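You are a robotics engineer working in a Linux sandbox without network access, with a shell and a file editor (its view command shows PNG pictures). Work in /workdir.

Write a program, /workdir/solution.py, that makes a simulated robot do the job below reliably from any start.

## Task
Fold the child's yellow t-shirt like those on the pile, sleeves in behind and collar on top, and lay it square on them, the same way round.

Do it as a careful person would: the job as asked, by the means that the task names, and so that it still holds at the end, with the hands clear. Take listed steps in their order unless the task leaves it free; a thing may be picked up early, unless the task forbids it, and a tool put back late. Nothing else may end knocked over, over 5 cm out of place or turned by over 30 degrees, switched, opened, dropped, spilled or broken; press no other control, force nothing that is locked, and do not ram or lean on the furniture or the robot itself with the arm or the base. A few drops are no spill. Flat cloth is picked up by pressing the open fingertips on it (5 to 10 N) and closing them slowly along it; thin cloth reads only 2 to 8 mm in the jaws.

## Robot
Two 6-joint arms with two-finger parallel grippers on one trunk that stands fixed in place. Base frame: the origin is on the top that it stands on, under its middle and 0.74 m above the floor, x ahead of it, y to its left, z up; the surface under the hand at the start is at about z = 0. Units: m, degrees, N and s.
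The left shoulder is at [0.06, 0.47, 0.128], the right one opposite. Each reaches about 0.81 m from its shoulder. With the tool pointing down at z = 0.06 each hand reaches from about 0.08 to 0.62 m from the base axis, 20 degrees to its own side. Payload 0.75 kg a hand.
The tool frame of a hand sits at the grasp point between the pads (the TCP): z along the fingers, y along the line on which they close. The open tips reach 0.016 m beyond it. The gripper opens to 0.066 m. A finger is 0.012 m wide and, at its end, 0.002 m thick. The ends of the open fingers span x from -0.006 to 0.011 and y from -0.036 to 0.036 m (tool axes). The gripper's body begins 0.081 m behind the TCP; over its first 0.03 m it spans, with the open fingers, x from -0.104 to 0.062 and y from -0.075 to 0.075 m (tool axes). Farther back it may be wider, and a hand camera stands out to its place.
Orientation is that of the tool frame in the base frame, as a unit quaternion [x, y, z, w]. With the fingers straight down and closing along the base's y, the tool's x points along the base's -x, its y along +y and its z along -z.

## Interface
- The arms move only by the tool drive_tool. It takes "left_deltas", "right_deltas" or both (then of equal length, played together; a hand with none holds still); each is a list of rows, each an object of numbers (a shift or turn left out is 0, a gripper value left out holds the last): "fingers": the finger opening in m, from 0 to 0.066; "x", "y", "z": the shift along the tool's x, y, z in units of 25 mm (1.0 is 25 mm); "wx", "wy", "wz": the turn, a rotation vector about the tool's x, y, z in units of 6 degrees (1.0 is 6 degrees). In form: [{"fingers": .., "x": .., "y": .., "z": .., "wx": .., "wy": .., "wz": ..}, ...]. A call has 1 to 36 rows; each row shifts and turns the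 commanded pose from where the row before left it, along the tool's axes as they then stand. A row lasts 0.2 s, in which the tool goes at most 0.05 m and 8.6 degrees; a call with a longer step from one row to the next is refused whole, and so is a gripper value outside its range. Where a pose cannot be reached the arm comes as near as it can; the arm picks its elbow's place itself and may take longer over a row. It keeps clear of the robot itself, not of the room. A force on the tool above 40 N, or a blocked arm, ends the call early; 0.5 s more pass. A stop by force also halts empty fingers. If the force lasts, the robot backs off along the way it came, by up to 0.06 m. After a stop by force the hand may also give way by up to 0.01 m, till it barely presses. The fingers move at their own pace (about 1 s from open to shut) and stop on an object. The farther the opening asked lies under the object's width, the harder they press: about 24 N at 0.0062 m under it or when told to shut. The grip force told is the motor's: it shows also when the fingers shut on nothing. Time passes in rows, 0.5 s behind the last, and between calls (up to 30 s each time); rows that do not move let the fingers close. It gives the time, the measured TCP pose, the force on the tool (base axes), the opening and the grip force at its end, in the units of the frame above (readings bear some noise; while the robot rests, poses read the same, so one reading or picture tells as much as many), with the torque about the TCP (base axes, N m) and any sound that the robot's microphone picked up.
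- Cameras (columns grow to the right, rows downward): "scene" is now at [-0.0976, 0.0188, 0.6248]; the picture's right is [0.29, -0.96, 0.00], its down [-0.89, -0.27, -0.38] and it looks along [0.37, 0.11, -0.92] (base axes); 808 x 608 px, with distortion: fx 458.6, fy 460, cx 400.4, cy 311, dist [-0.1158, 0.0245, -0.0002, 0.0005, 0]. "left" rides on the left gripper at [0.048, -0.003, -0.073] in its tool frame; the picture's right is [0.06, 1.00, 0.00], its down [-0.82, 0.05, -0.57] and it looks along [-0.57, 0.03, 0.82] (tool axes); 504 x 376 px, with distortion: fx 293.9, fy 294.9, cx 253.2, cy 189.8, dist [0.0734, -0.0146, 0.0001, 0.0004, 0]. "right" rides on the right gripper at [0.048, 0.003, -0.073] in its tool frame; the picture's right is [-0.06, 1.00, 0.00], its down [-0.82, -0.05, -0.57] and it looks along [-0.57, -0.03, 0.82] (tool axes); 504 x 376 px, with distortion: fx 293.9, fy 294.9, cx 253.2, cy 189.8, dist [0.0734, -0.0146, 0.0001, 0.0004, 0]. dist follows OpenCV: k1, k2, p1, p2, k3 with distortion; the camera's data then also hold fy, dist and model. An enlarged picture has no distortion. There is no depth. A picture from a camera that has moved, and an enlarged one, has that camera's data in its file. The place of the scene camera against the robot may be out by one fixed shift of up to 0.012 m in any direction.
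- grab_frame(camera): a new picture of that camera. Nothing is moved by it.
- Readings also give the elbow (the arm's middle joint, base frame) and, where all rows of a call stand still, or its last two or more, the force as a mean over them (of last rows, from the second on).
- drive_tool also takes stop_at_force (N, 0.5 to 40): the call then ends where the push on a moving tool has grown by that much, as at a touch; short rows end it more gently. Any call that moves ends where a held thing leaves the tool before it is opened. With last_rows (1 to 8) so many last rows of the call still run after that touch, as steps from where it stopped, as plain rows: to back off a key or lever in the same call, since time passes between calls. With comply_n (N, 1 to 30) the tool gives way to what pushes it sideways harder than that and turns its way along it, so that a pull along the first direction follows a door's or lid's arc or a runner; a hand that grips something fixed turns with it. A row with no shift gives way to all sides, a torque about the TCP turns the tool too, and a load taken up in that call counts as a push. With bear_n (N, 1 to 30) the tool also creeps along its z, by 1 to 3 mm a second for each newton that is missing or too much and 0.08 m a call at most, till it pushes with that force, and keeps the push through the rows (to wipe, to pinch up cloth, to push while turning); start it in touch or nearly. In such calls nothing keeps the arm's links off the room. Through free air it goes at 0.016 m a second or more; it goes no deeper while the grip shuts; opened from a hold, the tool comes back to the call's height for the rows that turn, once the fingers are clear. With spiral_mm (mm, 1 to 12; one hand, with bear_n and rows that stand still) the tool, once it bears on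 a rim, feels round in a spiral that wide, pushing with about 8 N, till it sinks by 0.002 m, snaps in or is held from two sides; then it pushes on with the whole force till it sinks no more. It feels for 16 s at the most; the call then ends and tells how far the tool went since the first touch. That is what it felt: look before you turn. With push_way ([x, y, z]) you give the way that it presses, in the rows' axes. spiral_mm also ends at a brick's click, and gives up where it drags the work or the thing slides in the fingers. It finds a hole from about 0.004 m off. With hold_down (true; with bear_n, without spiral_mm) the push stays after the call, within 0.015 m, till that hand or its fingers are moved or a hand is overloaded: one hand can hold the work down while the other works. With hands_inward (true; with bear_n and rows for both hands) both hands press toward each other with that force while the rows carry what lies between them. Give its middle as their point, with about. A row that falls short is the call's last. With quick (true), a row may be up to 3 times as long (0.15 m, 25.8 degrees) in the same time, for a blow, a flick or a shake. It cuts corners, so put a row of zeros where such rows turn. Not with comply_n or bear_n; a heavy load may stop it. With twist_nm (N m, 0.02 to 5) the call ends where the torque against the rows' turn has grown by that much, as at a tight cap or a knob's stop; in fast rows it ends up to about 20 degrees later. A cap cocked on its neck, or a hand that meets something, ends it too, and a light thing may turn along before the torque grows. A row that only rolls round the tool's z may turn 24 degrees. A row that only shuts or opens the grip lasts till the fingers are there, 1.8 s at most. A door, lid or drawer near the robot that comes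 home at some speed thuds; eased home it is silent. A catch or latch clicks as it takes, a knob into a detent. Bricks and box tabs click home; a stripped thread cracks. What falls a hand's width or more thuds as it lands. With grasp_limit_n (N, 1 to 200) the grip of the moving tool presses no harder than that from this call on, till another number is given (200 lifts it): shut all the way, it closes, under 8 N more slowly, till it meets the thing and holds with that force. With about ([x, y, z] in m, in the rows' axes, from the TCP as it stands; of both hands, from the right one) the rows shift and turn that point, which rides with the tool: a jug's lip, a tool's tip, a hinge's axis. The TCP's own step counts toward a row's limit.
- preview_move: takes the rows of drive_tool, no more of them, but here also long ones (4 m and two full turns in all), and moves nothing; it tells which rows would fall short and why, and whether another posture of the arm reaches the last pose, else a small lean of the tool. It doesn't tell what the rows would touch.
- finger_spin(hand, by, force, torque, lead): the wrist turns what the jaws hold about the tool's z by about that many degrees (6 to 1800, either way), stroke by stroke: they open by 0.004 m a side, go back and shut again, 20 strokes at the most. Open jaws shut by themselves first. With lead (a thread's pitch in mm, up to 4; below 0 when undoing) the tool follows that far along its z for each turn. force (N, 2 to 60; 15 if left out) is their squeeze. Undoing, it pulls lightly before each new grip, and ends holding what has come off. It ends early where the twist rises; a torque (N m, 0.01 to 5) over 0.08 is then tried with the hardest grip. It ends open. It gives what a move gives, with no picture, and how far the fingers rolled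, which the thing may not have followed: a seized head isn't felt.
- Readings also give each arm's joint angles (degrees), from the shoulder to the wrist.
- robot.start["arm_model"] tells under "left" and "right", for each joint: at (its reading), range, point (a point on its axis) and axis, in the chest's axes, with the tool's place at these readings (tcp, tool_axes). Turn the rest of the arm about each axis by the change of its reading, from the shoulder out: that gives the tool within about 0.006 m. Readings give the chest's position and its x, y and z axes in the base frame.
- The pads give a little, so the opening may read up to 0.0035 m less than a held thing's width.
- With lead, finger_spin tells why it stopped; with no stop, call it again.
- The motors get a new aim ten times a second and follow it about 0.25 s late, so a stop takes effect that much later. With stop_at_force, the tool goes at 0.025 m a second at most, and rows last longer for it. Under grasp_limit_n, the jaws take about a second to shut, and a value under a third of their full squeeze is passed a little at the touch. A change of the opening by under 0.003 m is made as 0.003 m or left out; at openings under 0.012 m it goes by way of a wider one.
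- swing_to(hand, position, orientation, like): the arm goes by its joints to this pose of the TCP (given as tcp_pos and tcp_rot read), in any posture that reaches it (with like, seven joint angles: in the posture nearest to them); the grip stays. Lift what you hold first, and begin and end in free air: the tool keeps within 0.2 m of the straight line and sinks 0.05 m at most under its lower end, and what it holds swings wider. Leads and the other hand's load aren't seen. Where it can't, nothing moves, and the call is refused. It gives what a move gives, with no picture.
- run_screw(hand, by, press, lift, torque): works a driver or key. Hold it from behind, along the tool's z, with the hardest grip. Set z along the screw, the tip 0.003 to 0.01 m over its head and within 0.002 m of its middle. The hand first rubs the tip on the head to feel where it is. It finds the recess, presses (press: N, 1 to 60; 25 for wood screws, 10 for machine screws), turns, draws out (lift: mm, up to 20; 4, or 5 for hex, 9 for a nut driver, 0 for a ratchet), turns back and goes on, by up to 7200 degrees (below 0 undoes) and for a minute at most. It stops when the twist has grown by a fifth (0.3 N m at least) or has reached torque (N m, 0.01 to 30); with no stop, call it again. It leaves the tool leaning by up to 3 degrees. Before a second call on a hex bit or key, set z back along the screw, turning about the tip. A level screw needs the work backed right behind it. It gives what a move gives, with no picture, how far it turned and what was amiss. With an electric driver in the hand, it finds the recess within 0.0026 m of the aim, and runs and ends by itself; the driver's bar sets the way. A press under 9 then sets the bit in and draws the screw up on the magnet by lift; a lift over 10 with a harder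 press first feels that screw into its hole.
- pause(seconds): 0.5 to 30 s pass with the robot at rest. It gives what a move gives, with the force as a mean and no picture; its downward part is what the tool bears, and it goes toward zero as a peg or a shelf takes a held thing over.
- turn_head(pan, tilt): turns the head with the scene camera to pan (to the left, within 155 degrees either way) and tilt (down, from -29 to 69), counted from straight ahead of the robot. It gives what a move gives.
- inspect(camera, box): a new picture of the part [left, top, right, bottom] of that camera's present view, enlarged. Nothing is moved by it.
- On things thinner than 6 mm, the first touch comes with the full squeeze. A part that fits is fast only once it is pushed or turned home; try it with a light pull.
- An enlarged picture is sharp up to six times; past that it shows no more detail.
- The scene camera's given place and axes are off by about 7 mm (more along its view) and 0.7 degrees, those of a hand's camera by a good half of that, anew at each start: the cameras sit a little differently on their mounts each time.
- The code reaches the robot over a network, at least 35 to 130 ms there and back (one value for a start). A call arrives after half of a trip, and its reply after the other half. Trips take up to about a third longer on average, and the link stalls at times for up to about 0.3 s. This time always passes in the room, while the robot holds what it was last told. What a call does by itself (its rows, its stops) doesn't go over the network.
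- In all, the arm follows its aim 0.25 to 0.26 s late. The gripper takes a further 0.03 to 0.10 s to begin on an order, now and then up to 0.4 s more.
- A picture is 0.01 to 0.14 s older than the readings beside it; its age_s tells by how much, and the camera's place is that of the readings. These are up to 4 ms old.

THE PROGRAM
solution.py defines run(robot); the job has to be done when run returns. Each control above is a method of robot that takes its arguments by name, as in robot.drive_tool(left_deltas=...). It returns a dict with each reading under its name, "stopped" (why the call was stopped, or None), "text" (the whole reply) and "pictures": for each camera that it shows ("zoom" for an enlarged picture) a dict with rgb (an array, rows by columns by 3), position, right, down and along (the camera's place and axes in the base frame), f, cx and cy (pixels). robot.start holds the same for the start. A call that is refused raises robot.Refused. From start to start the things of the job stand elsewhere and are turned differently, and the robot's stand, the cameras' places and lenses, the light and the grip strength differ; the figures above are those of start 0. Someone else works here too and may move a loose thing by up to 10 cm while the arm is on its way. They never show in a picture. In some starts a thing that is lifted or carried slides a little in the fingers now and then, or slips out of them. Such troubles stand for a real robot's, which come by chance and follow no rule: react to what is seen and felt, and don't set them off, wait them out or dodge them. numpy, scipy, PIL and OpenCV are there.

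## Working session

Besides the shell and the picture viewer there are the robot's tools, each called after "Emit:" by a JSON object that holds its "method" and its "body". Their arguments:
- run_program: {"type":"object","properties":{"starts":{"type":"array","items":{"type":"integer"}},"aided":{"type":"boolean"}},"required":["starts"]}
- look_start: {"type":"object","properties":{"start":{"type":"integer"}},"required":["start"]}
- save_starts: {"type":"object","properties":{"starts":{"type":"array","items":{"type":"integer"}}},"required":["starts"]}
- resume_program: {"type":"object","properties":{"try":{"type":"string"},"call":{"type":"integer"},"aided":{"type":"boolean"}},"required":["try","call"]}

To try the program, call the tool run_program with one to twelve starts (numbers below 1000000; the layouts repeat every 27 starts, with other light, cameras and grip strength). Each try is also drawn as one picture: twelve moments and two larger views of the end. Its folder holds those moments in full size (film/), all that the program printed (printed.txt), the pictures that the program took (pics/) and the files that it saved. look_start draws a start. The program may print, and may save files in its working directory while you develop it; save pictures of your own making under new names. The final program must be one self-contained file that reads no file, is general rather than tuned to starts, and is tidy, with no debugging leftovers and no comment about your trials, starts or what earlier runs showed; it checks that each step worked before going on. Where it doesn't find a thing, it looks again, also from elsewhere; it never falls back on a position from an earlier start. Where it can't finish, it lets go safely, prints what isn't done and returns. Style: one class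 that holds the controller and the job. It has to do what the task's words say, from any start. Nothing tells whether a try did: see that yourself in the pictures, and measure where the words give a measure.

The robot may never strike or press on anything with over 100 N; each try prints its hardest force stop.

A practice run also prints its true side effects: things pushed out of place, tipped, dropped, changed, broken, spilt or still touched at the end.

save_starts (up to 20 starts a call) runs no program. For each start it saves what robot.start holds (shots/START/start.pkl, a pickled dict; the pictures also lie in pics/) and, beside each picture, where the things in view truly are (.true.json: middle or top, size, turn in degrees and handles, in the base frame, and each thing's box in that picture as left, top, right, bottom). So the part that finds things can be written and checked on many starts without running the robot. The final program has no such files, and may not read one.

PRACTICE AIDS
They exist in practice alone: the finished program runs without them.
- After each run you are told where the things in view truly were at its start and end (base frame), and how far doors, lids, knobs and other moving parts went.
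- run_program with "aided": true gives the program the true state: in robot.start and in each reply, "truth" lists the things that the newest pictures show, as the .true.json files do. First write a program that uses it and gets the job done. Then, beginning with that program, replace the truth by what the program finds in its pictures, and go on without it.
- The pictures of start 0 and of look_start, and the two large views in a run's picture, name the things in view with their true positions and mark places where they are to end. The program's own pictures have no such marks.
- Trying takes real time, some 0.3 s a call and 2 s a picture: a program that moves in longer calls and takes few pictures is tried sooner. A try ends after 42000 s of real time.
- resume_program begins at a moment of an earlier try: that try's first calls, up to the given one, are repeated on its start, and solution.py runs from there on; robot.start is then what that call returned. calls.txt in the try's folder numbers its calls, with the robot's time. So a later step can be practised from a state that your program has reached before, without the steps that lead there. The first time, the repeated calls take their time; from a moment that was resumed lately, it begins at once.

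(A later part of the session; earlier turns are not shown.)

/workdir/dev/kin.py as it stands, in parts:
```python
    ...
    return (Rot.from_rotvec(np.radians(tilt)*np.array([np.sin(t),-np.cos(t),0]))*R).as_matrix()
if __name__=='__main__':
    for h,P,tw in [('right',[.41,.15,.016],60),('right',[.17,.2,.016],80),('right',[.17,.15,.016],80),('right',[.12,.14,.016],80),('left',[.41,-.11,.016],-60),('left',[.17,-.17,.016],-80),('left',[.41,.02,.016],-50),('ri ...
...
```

Emit:
{"method": "run_program", "body": {"starts": [0], "aided": true}}

```text
start 0: the program crashed; ended at 26 s after 17 calls; force stops 0; side effects: none; picture: runs/003_start0/film.png
truly, at the start (base frame, m): yellow t-shirt middle [0.241, 0.02, 0.002], its own corners (two of the hem, then the upper outer ends) [[0.424, 0.155, 0.002], [0.423, -0.114, 0.005], [0.154, -0.189, 0.003], [0.154, 0.229, 0.003]], the middle of its top edge [0.081, 0.02, 0.002], 100% lying open; folded pink t-shirt middle [0.295, 0.366, 0.03], turned 113.0 degrees; folded teal t-shirt middle [0.295, 0.369, 0.01], turned 110.0 degrees
truly, at the end (base frame, m): yellow t-shirt middle [0.229, -0.011, 0.007], its own corners (two of the hem, then the upper outer ends) [[0.407, 0.023, 0.008], [0.405, -0.092, 0.004], [0.132, -0.155, 0.002], [0.148, -0.012, 0.023]], the middle of its top edge [0.074, 0.056, 0.002], 60% lying open; folded pink t-shirt middle [0.295, 0.366, 0.03], turned 113.0 degrees; folded teal t-shirt middle [0.295, 0.369, 0.01], turned 110.0 degrees
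2, -0.04]
right_opening: 0.0659
right_gripper_force: 0.1
right_joint angles: [52.1, 16.3, 0.0, 72.9, 0.2, 92.3, 51.5]
right_elbow: [0.1469, -0.3581, 0.3989]
left joints allow a turn about the tool's z of: [240.0, -100.0]
chest position: [0.0001, -0.0, 0.1279]
chest axes: [[1.0, 0.0, 0.0], [0.0, 1.0, 0.0], [0.0, 0.0, 1.0]]
head pan, tilt: [10.1, 59.9]
lift t 17.4 real 73.3 cmd [0.17 0.19 0.04] pos [0.1712, 0.195, 0.081] rot [ 1.1 -0.2 -0.1] F [0.5, 0.6, -4.7] op 0.0034 23.8 None []
time_s: 17.4
left_tcp_pos: [0.1712, 0.195, 0.081]
left_tcp_rot: [0.001, 1.0, 0.01, 0.002]
left_ft_force: [0.5, 0.6, -4.7]
left_wrist_torque: [-0.01, -0.08, -0.1]
left_opening: 0.0034
left_gripper_force: 23.8
left_joint angles: [68.4, -3.6, 0.0, 123.7, -0.6, 61.0, 68.5]
left_elbow: [0.0749, 0.4319, 0.4311]
right_tcp_pos: [0.3276, -0.1255, 0.2038]
right_tcp_rot: [-0.004, 1.0, -0.009, -0.009]
right_ft_force: [0.3, 1.5, 1.1]
right_wrist_torque: [-0.11, 0.0, -0.06]
right_opening: 0.0659
right_gripper_force: 0.0
right_joint angles: [52.1, 16.3, 0.0, 72.9, 0.2, 92.3, 51.5]
right_elbow: [0.1469, -0.3581, 0.3989]
left joints allow a turn about the tool's z of: [240.0, -100.0]
chest position: [0.0001, -0.0, 0.1279]
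chest axes: [[1.0, 0.0, 0.0], [0.0, 1.0, 0.0], [0.0, 0.0, 1.0]]
head pan, tilt: [10.1, 59.9]
over t 20.8 real 96.2 cmd [0.17 0.19 0.04] pos [0.1739, 0.0197, 0.0849] rot [ 0.7 -0.5 -0.2] F [-2.1, 10.1, -2.0] op 0.0034 24.0 None []
down t 22.5 real 107.8 cmd [0.17 0.19 0.04] pos [0.1754, -0.0424, 0.0241] rot [ 0.7 -0.6 -0.1] F [-2.0, 11.6, 1.1] op 0.0035 24.0 None []
up t 26.3 real 119.8 cmd [0.17 0.19 0.04] pos [0.1716, 0.176, 0.1478] rot [ 0.5 -0.5  0. ] F [0.9, -7.6, 1.3] op 0.0305 0.1 None []
Traceback (most recent call last):
  File "solution.py", line 45, in run
    o=robot.grab_frame(camera='scene');j.rep('grab',o)
                                       ~~~~~^^^^^^^^^^
  File "solution.py", line 13, in rep
    print(n,'t',o['time_s'],'real',round(time.time()-T0,1),'cmd',s.cmd[h][0].round(4),'pos',o[h+'_tcp_pos'],'rot',(Rot.from_quat(o[h+'_tcp_rot'])*s.cmd[h][1].inv()).as_rotvec(degrees=True).round(1),'F',o[h+'_ft_force'],'op',o[h+'_opening'],o[h+'_gripper_force'],o['stopped'],list(o.get('pictures',{})),flush=True)
                ~^^^^^^^^^^
KeyError: 'time_s'
```

```bash
cd /workdir; ls -R runs/003_start0; cat runs/003_start0/calls.txt | cut -c1-200; grep -E "^(go|head|close|lift|over|down|up) t" runs/003_start0/printed.txt; grep -vE "^(left_|right_|chest|head|time_s|go|close|lift|over|down|up)" runs/003_start0/printed.txt
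```

```text
runs/003_start0:
calls.txt
film
film.png
pics
printed.txt
solution.py

runs/003_start0/film:
00_0s.png
01_5s.png
02_5s.png
03_10s.png
04_16s.png
05_16s.png
06_21s.png
07_21s.png
08_26s.png
09_26s.png
10_26s.png
11_26s.png

runs/003_start0/pics:
000_left.json
000_left.png
000_right.json
000_right.png
000_scene.json
000_scene.png
010_zoom.json
010_zoom.png
013_zoom.json
013_zoom.png
015_zoom.json
015_zoom.png
018_zoom.json
018_zoom.png
022_scene.json
022_scene.png
1 1.2 s turn_head
2 1.9 s drive_tool
3 2.7 s drive_tool
4 5.3 s drive_tool
5 6.3 s drive_tool
6 7.9 s drive_tool
7 10.5 s drive_tool
8 10.5 s inspect
9 15.5 s drive_tool
10 15.6 s inspect
11 17.4 s drive_tool
12 17.4 s inspect
13 20.8 s drive_tool
14 20.9 s inspect
15 22.5 s drive_tool
16 26.3 s drive_tool
17 26.3 s grab_frame
head t 1.2 real 0.7 cmd [0.3505 0.227  0.2043] pos [0.3504, 0.2269, 0.2043] rot [-0.1  0.   0. ] F [-1.2, 1.1, -0.8] op 0.0659 0.1 None []
go t 1.9 real 1.1 cmd [0.3505 0.227  0.2043] pos [0.3504, 0.2269, 0.2043] rot [-0.1  0.   0. ] F [-1.9, 1.1, -0.5] op 0.0659 0.1 None []
go t 2.7 real 1.6 cmd [0.3505 0.227  0.2043] pos [0.3504, 0.2269, 0.2043] rot [-0.1  0.   0. ] F [-1.3, 1.0, -0.8] op 0.0659 0.0 None []
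go t 5.3 real 3.2 cmd [0.17 0.19 0.1 ] pos [0.1731, 0.1899, 0.1004] rot [ 0.3 -0.5 -0.2] F [3.1, -4.8, 1.9] op 0.04 0.0 None []
go t 6.3 real 4.0 cmd [0.17 0.19 0.1 ] pos [0.1732, 0.19, 0.1001] rot [ 0.3 -0.5 -0.1] F [3.7, -4.7, 1.4] op 0.04 0.1 None []
go t 7.9 real 4.9 cmd [0.17 0.19 0.04] pos [0.1737, 0.1888, 0.0441] rot [-0.5 -0.7 -0.1] F [0.8, -1.9, 3.5] op 0.04 0.1 None []
go t 10.5 real 11.3 cmd [0.17 0.19 0.04] pos [0.174, 0.188, 0.0191] rot [-0.5 -0.7 -0.1] F [0.8, -0.7, 4.5] op 0.04 0.0 None []
close t 15.5 real 57.2 cmd [0.17 0.19 0.04] pos [0.1743, 0.1874, 0.0179] rot [-0.8 -0.9 -0.2] F [0.5, 0.9, 8.4] op 0.0035 24.4 None []
lift t 17.4 real 73.3 cmd [0.17 0.19 0.04] pos [0.1712, 0.195, 0.081] rot [ 1.1 -0.2 -0.1] F [0.5, 0.6, -4.7] op 0.0034 23.8 None []
over t 20.8 real 96.2 cmd [0.17 0.19 0.04] pos [0.1739, 0.0197, 0.0849] rot [ 0.7 -0.5 -0.2] F [-2.1, 10.1, -2.0] op 0.0034 24.0 None []
down t 22.5 real 107.8 cmd [0.17 0.19 0.04] pos [0.1754, -0.0424, 0.0241] rot [ 0.7 -0.6 -0.1] F [-2.0, 11.6, 1.1] op 0.0035 24.0 None []
up t 26.3 real 119.8 cmd [0.17 0.19 0.04] pos [0.1716, 0.176, 0.1478] rot [ 0.5 -0.5  0. ] F [0.9, -7.6, 1.3] op 0.0305 0.1 None []
left joints allow a turn about the tool's z of: [240.0, -100.0]
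left joints allow a turn about the tool's z of: [240.0, -100.0]
left joints allow a turn about the tool's z of: [240.0, -100.0]
left joints allow a turn about the tool's z of: [240.0, -100.0]
Traceback (most recent call last):
  File "solution.py", line 45, in run
    o=robot.grab_frame(camera='scene');j.rep('grab',o)
                                       ~~~~~^^^^^^^^^^
  File "solution.py", line 13, in rep
    print(n,'t',o['time_s'],'real',round(time.time()-T0,1),'cmd',s.cmd[h][0].round(4),'pos',o[h+'_tcp_pos'],'rot',(Rot.from_quat(o[h+'_tcp_rot'])*s.cmd[h][1].inv()).as_rotvec(degrees=True).round(1),'F',o[h+'_ft_force'],'op',o[h+'_opening'],o[h+'_gripper_force'],o['stopped'],list(o.get('pictures',{})),flush=True)
                ~^^^^^^^^^^
KeyError: 'time_s'
```

View /workdir/runs/003_start0/film.png

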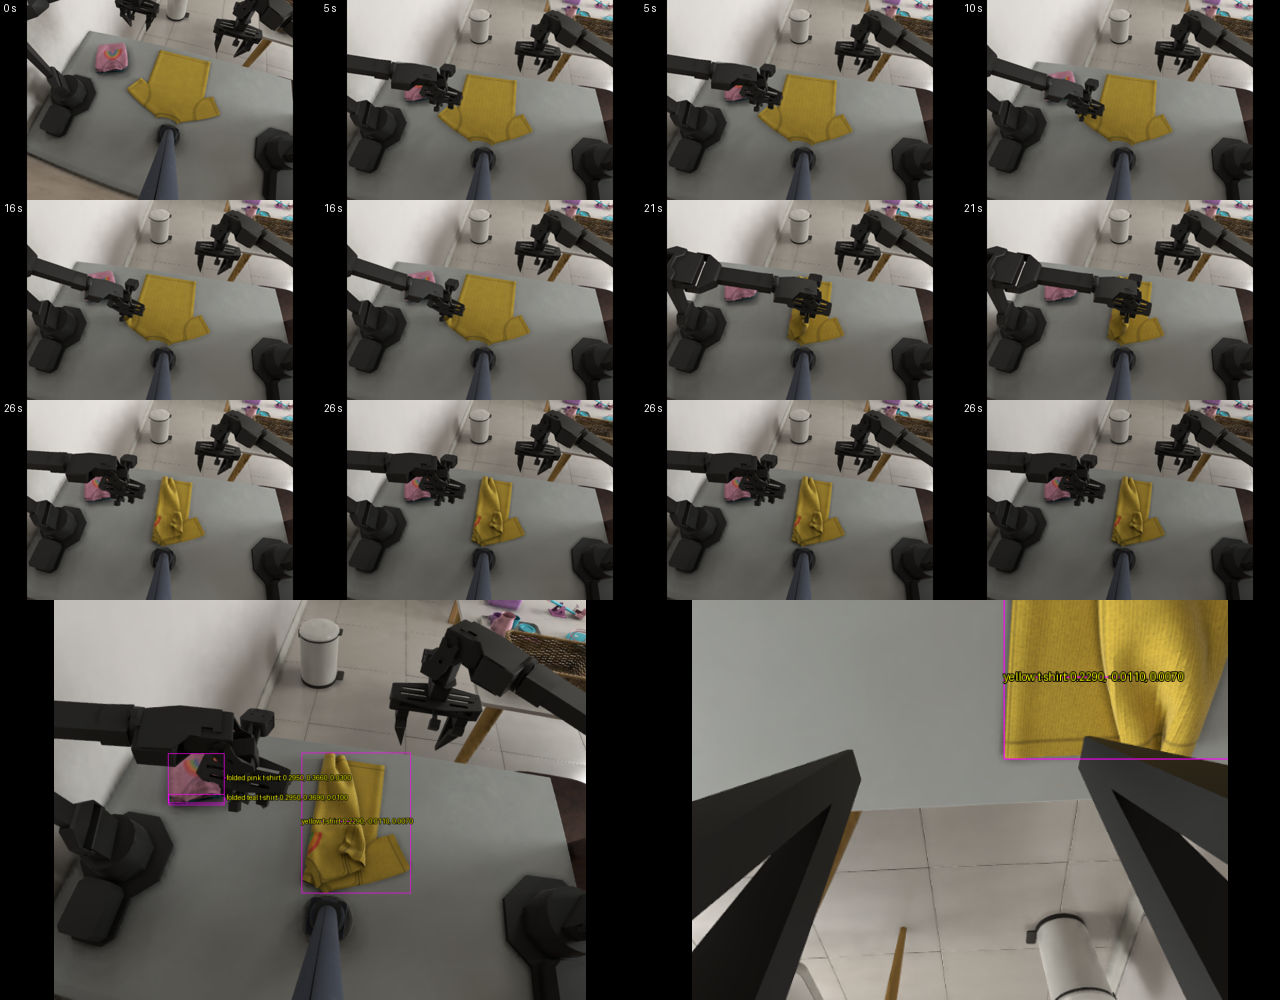

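```bash
cd /workdir; cat > dev/mont.py <<'EOF'
import sys,cv2,numpy as np,os
def mont(files,cols=2,w=750,out='/workdir/m.png'):
    ims=[]
    for f in files:
        im=cv2.imread(f) if isinstance(f,str) else f
        im=cv2.resize(im,(w,int(w*im.shape[0]/im.shape[1])),interpolation=cv2.INTER_AREA if im.shape[1]>w else cv2.INTER_CUBIC)
        if isinstance(f,str): cv2.putText(im,os.path.basename(f)[:-4],(4,16),0,.5,(255,255,255),1,cv2.LINE_AA)
        ims.append(im)
    h=max(i.shape[0] for i in ims)
    ims=[np.pad(i,((0,h-i.shape[0]),(0,0),(0,0))) for i in ims]
    while len(ims)%cols: ims.append(ims[0]*0)
    cv2.imwrite(out,np.vstack([np.hstack(ims[i:i+cols]) for i in range(0,len(ims),cols)]))
if __name__=='__main__': mont(sys.argv[3:],int(sys.argv[1]),int(sys.argv[2]))
EOF
python3 -c "
import cv2
im=cv2.imread('runs/003_start0/pics/022_scene.png');cv2.imwrite('c.png',im[200:460,300:640])"
python3 dev/mont.py 2 700 runs/003_start0/pics/01{3,5,8}_zoom.png c.png; cat runs/003_start0/pics/013_zoom.json; file runs/003_start0/pics/013_zoom.png runs/003_start0/film/04*
```

```text
{"position": [-0.0843, 0.0134, 0.6343], "right": [0.1748, -0.9846, 0.0], "down": [-0.8518, -0.1512, -0.5015], "along": [0.4938, 0.0877, -0.8651], "f": 1515.2, "cx": 609.9, "cy": 307.9, "age_s": 0.1}bash: file: command not found
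```

View /workdir/m.png

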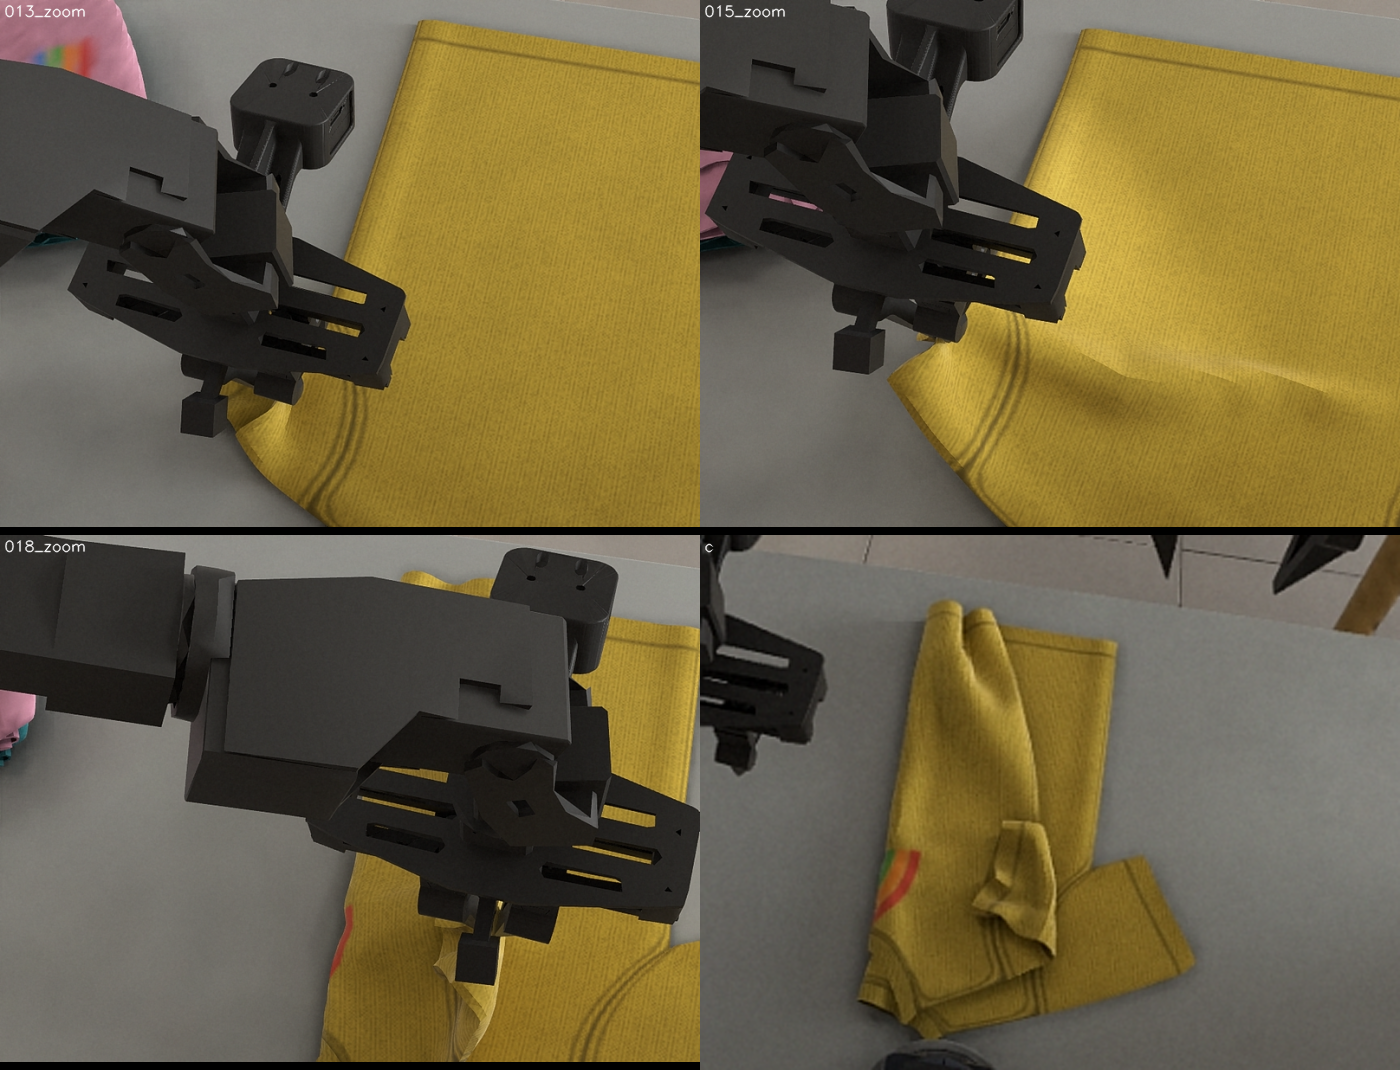

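```bash
cd /workdir; cat > dev/vis.py <<'EOF'
import json,pickle,cv2,numpy as np
def load(path):
    c=json.load(open(path[:-4]+'.json'));c={k:(np.array(v,float) if isinstance(v,list) else v) for k,v in c.items()}
    c['rgb']=cv2.imread(path)[:,:,::-1].copy();return c
def proj(c,P):
    d=np.asarray(P,float)-c['position'];z=d@c['along'];x=d@c['right']/z;y=d@c['down']/z
    if c.get('dist') is not None:
        k1,k2,p1,p2,k3=c['dist'];r=x*x+y*y;g=1+k1*r+k2*r*r+k3*r**3
        x,y=x*g+2*p1*x*y+p2*(r+2*x*x),y*g+p1*(r+2*y*y)+2*p2*x*y
    return np.stack([c['f']*x+c['cx'],c.get('fy',c['f'])*y+c['cy']],-1)
def top(c,z=0.003,x=(0.0,0.5),y=(-0.3,0.55),res=0.001):
    X,Y=np.meshgrid(np.arange(x[1],x[0],-res),np.arange(y[1],y[0],-res),indexing='ij')
    uv=proj(c,np.stack([X,Y,X*0+z],-1)).astype(np.float32)
    return cv2.remap(c['rgb'],uv[...,0],uv[...,1],cv2.INTER_CUBIC)
def grid(im,x,y,res,step=.05):
    im=im[:,:,::-1].copy()
    for v in np.arange(np.ceil(x[0]/step)*step,x[1],step):
        r=int(round((x[1]-v)/res));im[r:r+1,::4]=255;cv2.putText(im,f'{v:.2f}',(0,r-2),0,.35,(255,255,255),1)
    for v in np.arange(np.ceil(y[0]/step)*step,y[1],step):
        r=int(round((y[1]-v)/res));im[::4,r:r+1]=255;cv2.putText(im,f'{v:.2f}',(r+2,10),0,.35,(255,255,255),1)
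    return im
EOF
cat > dev/t1.py <<'EOF'
from vis import *
for i in range(14):
    c=load(f'../shots/{i}/pics/000_scene.png')
    t=top(c);h=cv2.cvtColor(t,cv2.COLOR_RGB2HSV)
    m=((h[...,0]>17)&(h[...,0]<35)&(h[...,1]>130)).astype(np.uint8)
    m[:30]=0
    cs=max(cv2.findContours(m,0,1)[0],key=cv2.contourArea)[:,0]
    P=np.stack([.5-cs[:,1]*.001,.55-cs[:,0]*.001],-1)
    e=lambda d:P[np.argmax(P@np.array(d))]
    T=np.array(json.load(open(f'../shots/{i}/pics/000_scene.true.json'))['things'][0]['own_corners'])[:,:2]
    E=np.array([e([1,.8]),e([1,-.8]),e([-.2,-1]),e([-.2,1])])
    print(i,((E-T)*1000).round().tolist(),c['position'],c['f'])
    if i==7: cv2.imwrite('../m.png',grid(top(c,res=.0006),(0,.5),(-.3,.55),.0006))
EOF
cd dev; python3 t1.py
```

```text
0 [[11.0, 17.0], [14.0, 21.0], [18.0, 10.0], [17.0, 25.0]] [-0.0976  0.0188  0.6248] 458.6
1 [[4.0, 9.0], [6.0, 9.0], [9.0, -3.0], [7.0, 20.0]] [-0.0895  0.0217  0.6315] 409.5
2 [[0.0, 3.0], [2.0, 10.0], [13.0, 1.0], [12.0, 10.0]] [-0.0968 -0.0087  0.6238] 383.5
3 [[-1.0, -2.0], [0.0, 4.0], [10.0, -3.0], [12.0, 8.0]] [-0.0919  0.026   0.6307] 405.1
4 [[10.0, 4.0], [12.0, 7.0], [17.0, -2.0], [15.0, 12.0]] [-0.0868  0.0145  0.6322] 448.5
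5 [[12.0, -6.0], [13.0, -3.0], [16.0, -10.0], [19.0, 5.0]] [-0.0783  0.0033  0.6391] 415.3
6 [[-1.0, 11.0], [-2.0, 13.0], [1.0, 2.0], [4.0, 24.0]] [-0.0997 -0.0192  0.6234] 376.4
7 [[13.0, -3.0], [13.0, -2.0], [16.0, -12.0], [16.0, 7.0]] [-0.088   0.004   0.6301] 436.5
8 [[-4.0, 9.0], [-2.0, 14.0], [5.0, 4.0], [4.0, 18.0]] [-0.0854  0.0248  0.6358] 422.2
9 [[2.0, 1.0], [1.0, 2.0], [6.0, -5.0], [9.0, 13.0]] [-8.290e-02 -1.000e-04  6.344e-01] 471.5
10 [[-1.0, -10.0], [3.0, -3.0], [12.0, -11.0], [11.0, -1.0]] [-0.0922 -0.0097  0.6272] 413.0
11 [[1.0, -13.0], [0.0, -9.0], [3.0, -14.0], [10.0, -1.0]] [-0.0904  0.0128  0.6289] 363.3
12 [[-12.0, 0.0], [-13.0, 5.0], [-5.0, -3.0], [-1.0, 14.0]] [-0.0897  0.0237  0.6317] 476.5
13 [[-5.0, -8.0], [-3.0, -5.0], [1.0, -15.0], [2.0, 3.0]] [-0.0921  0.0129  0.6278] 360.2
```

View /workdir/m.png

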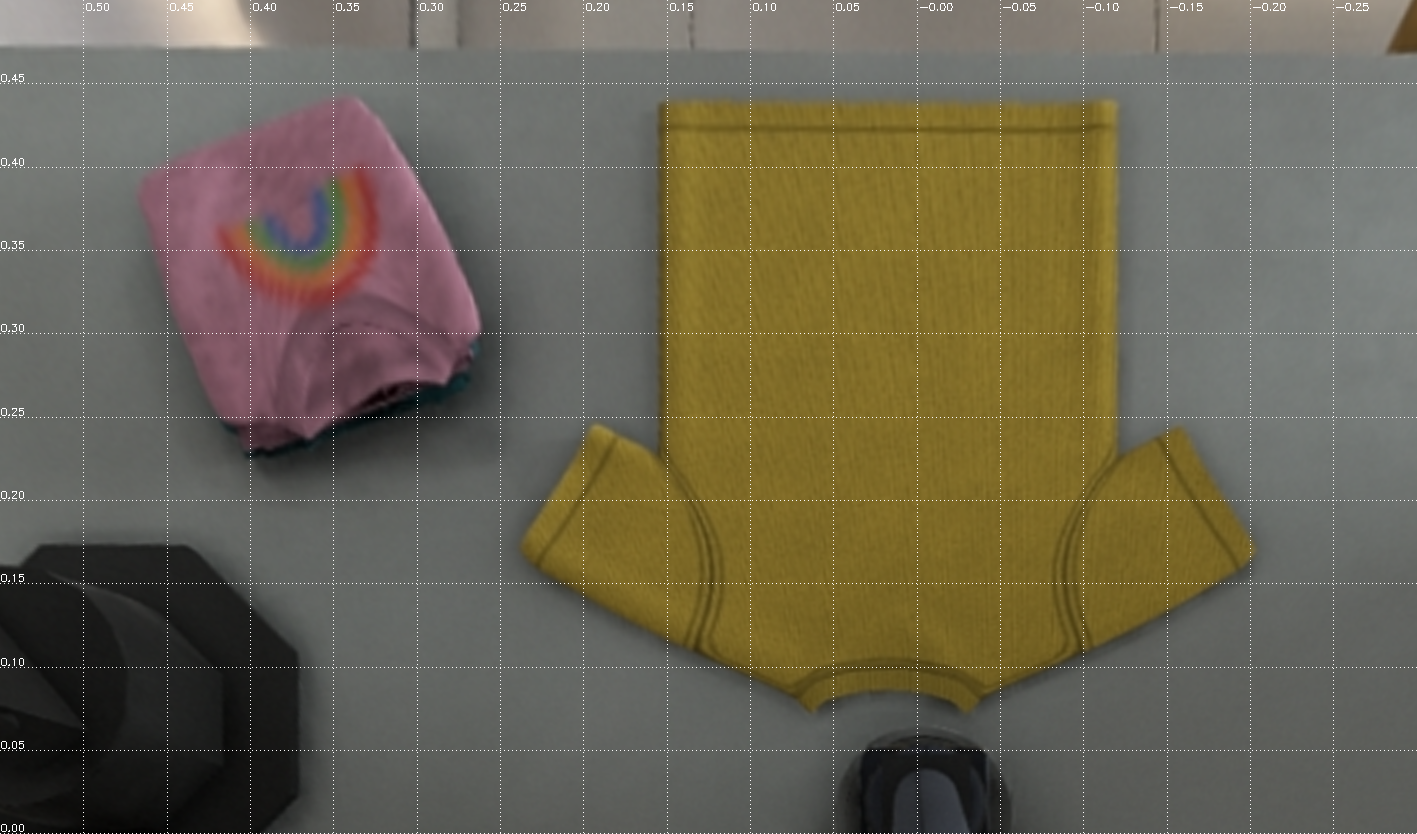

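```bash
cd /workdir; cat > dev/lib.py <<'EOF'
import time, pickle, numpy as np, cv2
from scipy.spatial.transform import Rotation as Rot, Slerp
H=('left','right')
def down(yaw=0,tilt=0,toward=0):
    R=Rot.from_euler('z',yaw,degrees=True)*Rot.from_quat([0,1,0,0])
    t=np.radians(toward)
    return Rot.from_rotvec(np.radians(tilt)*np.array([np.sin(t),-np.cos(t),0]))*R
def tcp(tip,R): return np.array(tip,float)-R.apply([0,0,.016])
class J:
    """poses are those of the point between the fingertips"""
    def __init__(s,r,cmd=None):
        s.r=r; s.last=r.start; s.T0=time.time(); s.log=[]; s.n=0
        s.cmd={h:s.meas(h) for h in H}
        if cmd: s.cmd.update({h:(np.array(p),Rot.from_quat(q)) for h,(p,q) in cmd.items()})
    def meas(s,h):
        R=Rot.from_quat(s.last[h+'_tcp_rot']);return np.array(s.last[h+'_tcp_pos'])+R.apply([0,0,.016]),R
    def rep(s,n,o,hs):
        s.last=o
        s.log.append((n,{h:(s.cmd[h][0].copy(),s.cmd[h][1].as_quat()) for h in H},{k:v for k,v in o.items() if k not in('pictures','text')}))
        pickle.dump(s.log,open('log.pkl','wb'))
        for h in hs:
            p,R=s.meas(h)
            print(f"{n:6s}{h[0]} t{o['time_s']:.1f} r{time.time()-s.T0:.0f}",'tip',(p*1e3).round().astype(int),'err',((p-s.cmd[h][0])*1e3).round().astype(int),(R*s.cmd[h][1].inv()).as_rotvec(degrees=True).round().astype(int),'F',o[h+'_ft_force'],'op',o[h+'_opening'],o['stopped'] or '',flush=True)
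    def line(s,h,P,R=None,n=None,f=None,start=None,v=.035):
        p0,r0=start or s.cmd[h];R=r0 if R is None else R;P=np.array(P,float);rv=(r0.inv()*R).as_rotvec()
        n=n or max(1,int(np.ceil(max(np.linalg.norm(P-p0)/v,np.degrees(np.linalg.norm(rv))/8))))
        return [(p0+(P-p0)*i/n,r0*Rot.from_rotvec(rv*i/n),f) for i in range(1,n+1)]
    def play(s,name='go',left=None,right=None,**k):
        paths={h:list(p) for h,p in zip(H,(left,right)) if p};n=max(map(len,paths.values()))
        for p in paths.values(): p+=[p[-1]]*(n-len(p))
        for a in range(0,n,36):
            kw={}
            for h,path in paths.items():
                rows=[]
                for P,R,f in path[a:a+36]:
                    p0,r0=s.cmd[h];d=r0.inv().apply(tcp(P,R)-tcp(p0,r0))/.025;w=(r0.inv()*R).as_rotvec(degrees=True)/6
                    row=dict(x=d[0],y=d[1],z=d[2],wx=w[0],wy=w[1],wz=w[2])
                    if f is not None: row['fingers']=f
                    rows.append({k:round(float(v),5) for k,v in row.items()});s.cmd[h]=(np.array(P,float),R)
                kw[h+'_deltas']=rows
            o=s.r.drive_tool(**kw,**k);s.rep(name,o,paths)
        return o
    def go(s,name='go',left=None,right=None,n=None,v=.035,**k):
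        t={h:a for h,a in zip(H,(left,right)) if a}
        n=n or max(len(s.line(h,a[0],a[1],v=v)) for h,a in t.items())
        return s.play(name,**{h:s.line(h,a[0],a[1],n,a[2] if len(a)>2 else None) for h,a in t.items()},**k)
    def pic(s,cam,name,box=None):
        o=s.r.inspect(camera=cam,box=box) if box else s.r.grab_frame(camera=cam)
        p=list(o['pictures'].values())[0];s.n+=1
        cv2.imwrite(f'p{s.n:02d}_{name}.png',p['rgb'][:,:,::-1])
        import json;json.dump({k:(v.tolist() if hasattr(v,'tolist') else v) for k,v in p.items() if k!='rgb'},open(f'p{s.n:02d}_{name}.json','w'))
        return p
    def dump(s): print('CMD',{h:(s.cmd[h][0].round(4).tolist(),s.cmd[h][1].as_quat().round(5).tolist()) for h in H})
EOF
cat > dev/mk.sh <<'EOF'
#!/bin/sh
cat /workdir/dev/lib.py /workdir/dev/$1 > /workdir/solution.py
EOF
chmod +x dev/mk.sh
cat > dev/e2.py <<'EOF'
def run(robot):
    j=J(robot)
    robot.turn_head(pan=10,tilt=60)
    RL=down(0);RR=down(80,28,80)
    a=np.array([.40,.150,0]);b=np.array([.185,.198,0]);Z=np.array([0,0,1.])
    j.go('over',left=(a+.06*Z,RL,.034),right=(b+.1*Z,RR,.026))
    o=robot.preview_move(left_deltas=[dict(z=1.)]);print(o)
    j.go('low',left=(a+.02*Z,RL),right=(b+.02*Z,RR),v=.015)
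    j.pic('left','L');j.pic('right','R')
    j.go('press',left=(a-.008*Z,RL),right=(b-.012*Z,RR),n=4)
    j.pic('left','L');j.pic('right','R');j.pic('scene','S',[220,180,540,420])
    j.play('shut',left=[(a-.008*Z,RL,f) for f in np.linspace(.034,0,7)],right=[(b-.012*Z,RR,f) for f in np.linspace(.026,0,7)]+[(b-.012*Z,RR,0)]*2)
    j.pic('left','L');j.pic('right','R')
    yf=.02+.08
    def arc(p,R,ph,k):
        d=p[1]-yf
        return (np.array([p[0],yf+d*np.cos(ph),.004+k*d*np.sin(ph)+.012*ph/np.pi]),R,0)
    ph=np.linspace(0,np.pi,15)[1:]
    j.play('up',left=[arc(a,RL,t,.8) for t in ph[:7]],right=[arc(b,RR,t,.7) for t in ph[:7]])
    j.pic('left','L');j.pic('right','R');j.pic('scene','S',[220,180,540,420])
    j.play('lay',left=[arc(a,RL,t,.8) for t in ph[7:]],right=[arc(b,RR,t,.7) for t in ph[7:]])
    j.pic('left','L');j.pic('right','R');j.pic('scene','S',[220,180,540,420])
    j.go('open',left=(*j.cmd['left'],.03),right=(*j.cmd['right'],.03),n=3)
    j.go('rise',left=(j.cmd['left'][0]+.08*Z,RL),right=(j.cmd['right'][0]+.08*Z,RR),v=.02)
    j.go('away',left=([.35,.25,.2],RL),right=([.3,-.2,.2],down(50)),v=.045)
    j.pic('scene','S',[260,200,580,440]);j.dump()
EOF
dev/mk.sh e2.py
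```

```text
(no output)
```

Emit:
{"method": "run_program", "body": {"starts": [0], "aided": true}}

```text
start 0: the program ran to its end; ended at 25 s after 25 calls; force stops 0; side effects: none; picture: runs/004_start0/film.png
truly, at the start (base frame, m): yellow t-shirt middle [0.241, 0.02, 0.002], its own corners (two of the hem, then the upper outer ends) [[0.424, 0.155, 0.002], [0.423, -0.114, 0.005], [0.154, -0.189, 0.003], [0.154, 0.229, 0.003]], the middle of its top edge [0.081, 0.02, 0.002], 100% lying open; folded pink t-shirt middle [0.295, 0.366, 0.03], turned 113.0 degrees; folded teal t-shirt middle [0.295, 0.369, 0.01], turned 110.0 degrees
truly, at the end (base frame, m): yellow t-shirt middle [0.244, -0.007, 0.005], its own corners (two of the hem, then the upper outer ends) [[0.42, 0.005, 0.014], [0.425, -0.099, 0.003], [0.155, -0.175, 0.003], [0.166, 0.029, 0.022]], the middle of its top edge [0.084, 0.035, 0.002], 70% lying open; folded pink t-shirt middle [0.295, 0.366, 0.03], turned 113.0 degrees; folded teal t-shirt middle [0.295, 0.369, 0.01], turned 110.0 degrees
over  l t3.9 r2 tip [400 154  62] err [0 4 2] [0 0 0] F [-5.7, 6.1, 0.4] op 0.034 
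over  r t3.9 r2 tip [188 196  98] err [ 3 -2 -2] [-1  0  0] F [-3.7, -17.8, -1.9] op 0.026 
{'stopped': None, 'text': 'every row is in reach', 'every row is in reach': '', 'truth': [{'name': 'yellow t-shirt', 'centre': [0.241, 0.02, 0.002], 'corners': [[0.154, 0.229, 0.003], [0.154, -0.189, 0.003], [0.423, -0.114, 0.005], [0.424, 0.155, 0.002]], 'top_z': 0.008, 'own_corners': [[0.424, 0.155, 0.002], [0.423, -0.114, 0.005], [0.154, -0.189, 0.003], [0.154, 0.229, 0.003]], 'lies_open': 1.0, 'neck': [0.081, 0.02, 0.002]}, {'name': 'folded pink t-shirt', 'centre': [0.295, 0.366, 0.03], 'size': [0.163, 0.178, 0.02], 'yaw': 113.0, 'tilt': 0, 'foot_top_z': [0.02, 0.04]}, {'name': 'folded teal t-shirt', 'centre': [0.295, 0.369, 0.01], 'size': [0.163, 0.178, 0.02], 'yaw': 110.0, 'tilt': 0, 'foot_top_z': [-0.002, 0.022]}], 'pictures': {}}
low   l t6.0 r3 tip [404 150  25] err [4 0 5] [0 0 0] F [2.1, -0.2, 3.3] op 0.034 
low   r t6.0 r3 tip [188 199  19] err [ 3  1 -1] [0 0 0] F [0.8, 9.0, 2.2] op 0.026 
press l t7.5 r10 tip [406 148   3] err [ 6 -2 11] [-1 -1  0] F [0.4, 0.9, 9.5] op 0.0337 
press r t7.5 r10 tip [188 205   9] err [ 3  7 21] [ 2 -1  0] F [0.1, 4.9, 11.5] op 0.026 
shut  l t15.9 r105 tip [405 145   2] err [ 5 -5 10] [-1 -1  0] F [-0.8, -0.1, 8.5] op 0.0031 
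shut  r t15.9 r105 tip [190 205   9] err [ 5  7 21] [ 2 -1  0] F [-0.8, 0.9, 10.1] op 0.0027 
up    l t18.1 r129 tip [401 104  50] err [1 4 0] [0 0 0] F [-6.7, 8.8, -1.1] op 0.0031 
up    r t18.1 r129 tip [185 100  67] err [  0   0 -12] [-1  0  0] F [1.5, 12.6, -1.7] op 0.0027 
lay   l t20.3 r148 tip [402  53  18] err [2 3 2] [0 0 0] F [-7.3, 8.1, 0.5] op 0.0031 
lay   r t20.3 r148 tip [186   5  22] err [1 3 6] [ 0 -1  0] F [-0.9, 1.1, 3.2] op 0.0027 
open  l t22.2 r168 tip [402  52  18] err [2 2 2] [0 0 0] F [-6.2, 7.1, 0.6] op 0.0301 
open  r t22.2 r168 tip [186   4  21] err [1 2 5] [ 0 -1  0] F [-0.7, 0.2, 2.2] op 0.0295 
rise  l t23.5 r182 tip [401  53  80] err [  1   3 -16] [1 1 0] F [0.5, -1.0, -3.7] op 0.0301 
rise  r t23.5 r182 tip [185  -2  84] err [  0  -4 -12] [-2  0  0] F [0.7, -1.3, -4.6] op 0.0295 
away  l t25.4 r183 tip [352 247 198] err [ 2 -3 -2] [0 0 0] F [5.5, -5.6, 2.3] op 0.0301 
away  r t25.4 r183 tip [ 298 -200  194] err [-2  0 -6] [0 1 0] F [-1.3, -1.9, -4.4] op 0.0295 
CMD {'left': ([0.35, 0.25, 0.2], [0.0, 1.0, 0.0, 0.0]), 'right': ([0.3, -0.2, 0.2], [-0.42262, 0.90631, 0.0, -0.0])}
```

```bash
cd /workdir; ls runs/004_start0; cat runs/004_start0/calls.txt | tr '\n' ';'; python3 dev/mont.py 4 440 runs/004_start0/p*.png
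```

```text
calls.txt
film
film.png
log.pkl
p01_L.json
p01_L.png
p02_R.json
p02_R.png
p03_L.json
p03_L.png
p04_R.json
p04_R.png
p05_S.json
p05_S.png
p06_L.json
p06_L.png
p07_R.json
p07_R.png
p08_L.json
p08_L.png
p09_R.json
p09_R.png
p10_S.json
p10_S.png
p11_L.json
p11_L.png
p12_R.json
p12_R.png
p13_S.json
p13_S.png
p14_S.json
p14_S.png
pics
printed.txt
solution.py
1 1.1 s turn_head;2 3.9 s drive_tool;3 4.2 s preview_move;4 6.0 s drive_tool;5 6.0 s grab_frame;6 6.1 s grab_frame;7 7.5 s drive_tool;8 7.5 s grab_frame;9 7.6 s grab_frame;10 7.7 s inspect;11 15.9 s drive_tool;12 16.0 s grab_frame;13 16.1 s grab_frame;14 18.1 s drive_tool;15 18.1 s grab_frame;16 18.2 s grab_frame;17 18.3 s inspect;18 20.3 s drive_tool;19 20.4 s grab_frame;20 20.4 s grab_frame;21 20.6 s inspect;22 22.2 s drive_tool;23 23.5 s drive_tool;24 25.4 s drive_tool;25 25.4 s inspect;
```

View /workdir/m.png

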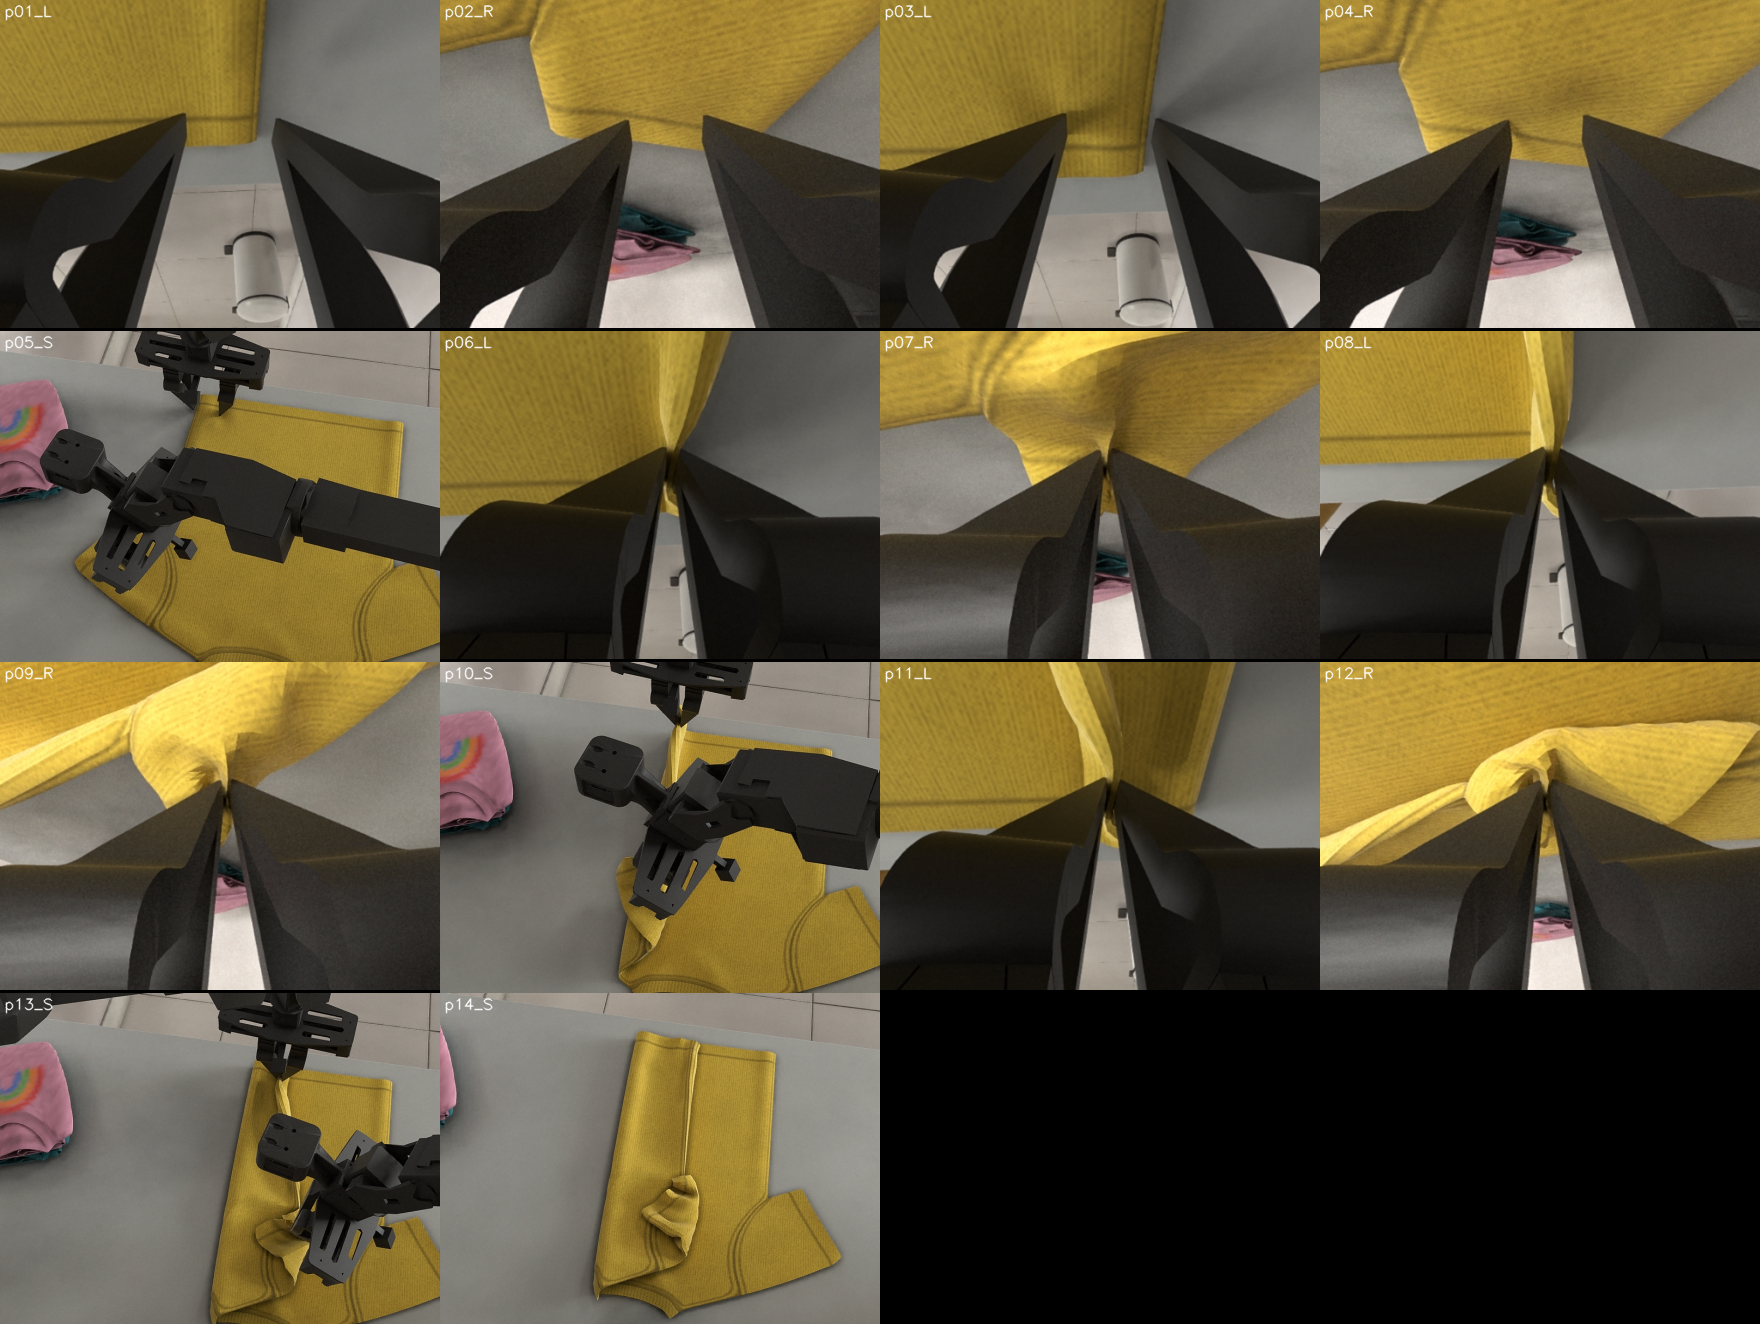

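```bash
cd /workdir; cat > dev/tv.py <<'EOF'
import sys;sys.path.insert(0,'/workdir/dev')
from vis import *;from mont import mont
x=(.03,.47);y=(float(sys.argv[1]),float(sys.argv[2]));fs=sys.argv[3:]
mont([grid(top(load(f),x=x,y=y,res=.0006),x,y,.0006) for f in fs],min(len(fs),3),int((y[1]-y[0])/.0006))
EOF
python3 dev/tv.py -0.22 0.25 runs/004_start0/p14_S.png
```

```text
(no output)
```

View /workdir/m.png

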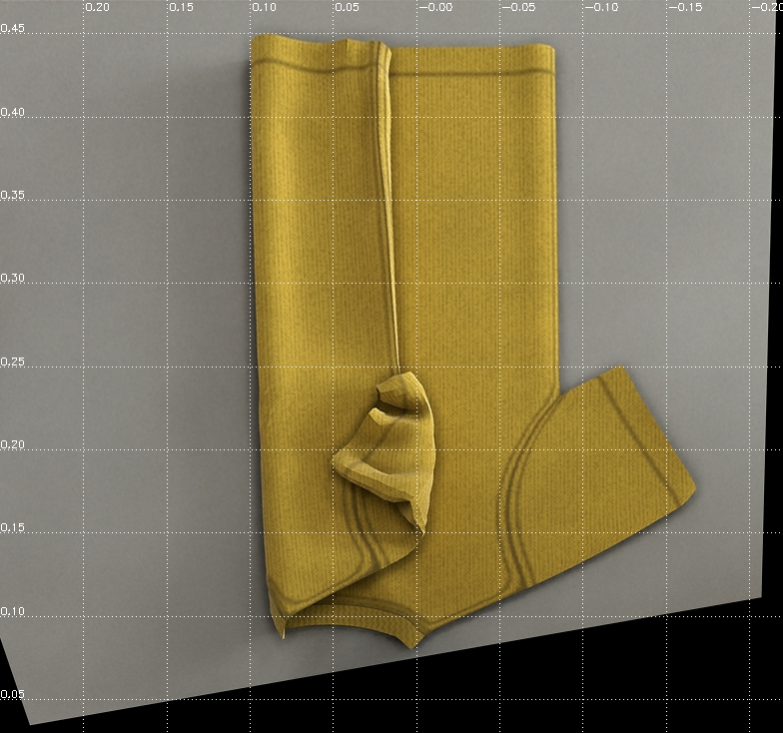

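```bash
cd /workdir; cat > dev/t2.py <<'EOF'
from vis import *
from mont import mont
from scipy.spatial.transform import Rotation as Rot
d='../runs/004_start0/'
L={n:o for n,c,o in pickle.load(open(d+'log.pkl','rb'))}
ims=[]
for f,n in (('p05_S','press'),('p10_S','up'),('p13_S','lay')):
    c=load(d+f+'.png');im=c['rgb'][:,:,::-1].copy();o=L[n]
    for h in('left','right'):
        R=Rot.from_quat(o[h+'_tcp_rot'])
        for s in(-1,1):
            p=proj(c,np.array(o[h+'_tcp_pos'])+R.apply([0,s*o[h+'_opening']/2,.016]))
            cv2.circle(im,tuple(p.round().astype(int)),2,(0,0,255),-1)
    for P in [[0.424, 0.155, 0.002], [0.423, -0.114, 0.005]]:
        cv2.circle(im,tuple(proj(c,P).round().astype(int)),2,(255,0,0),-1)
    print(im.shape)
    ims.append(im[0:380,230:760])
mont(ims,2,900)
EOF
cd dev; python3 t2.py
```

```text
(609, 808, 3)
(609, 808, 3)
(609, 808, 3)
```

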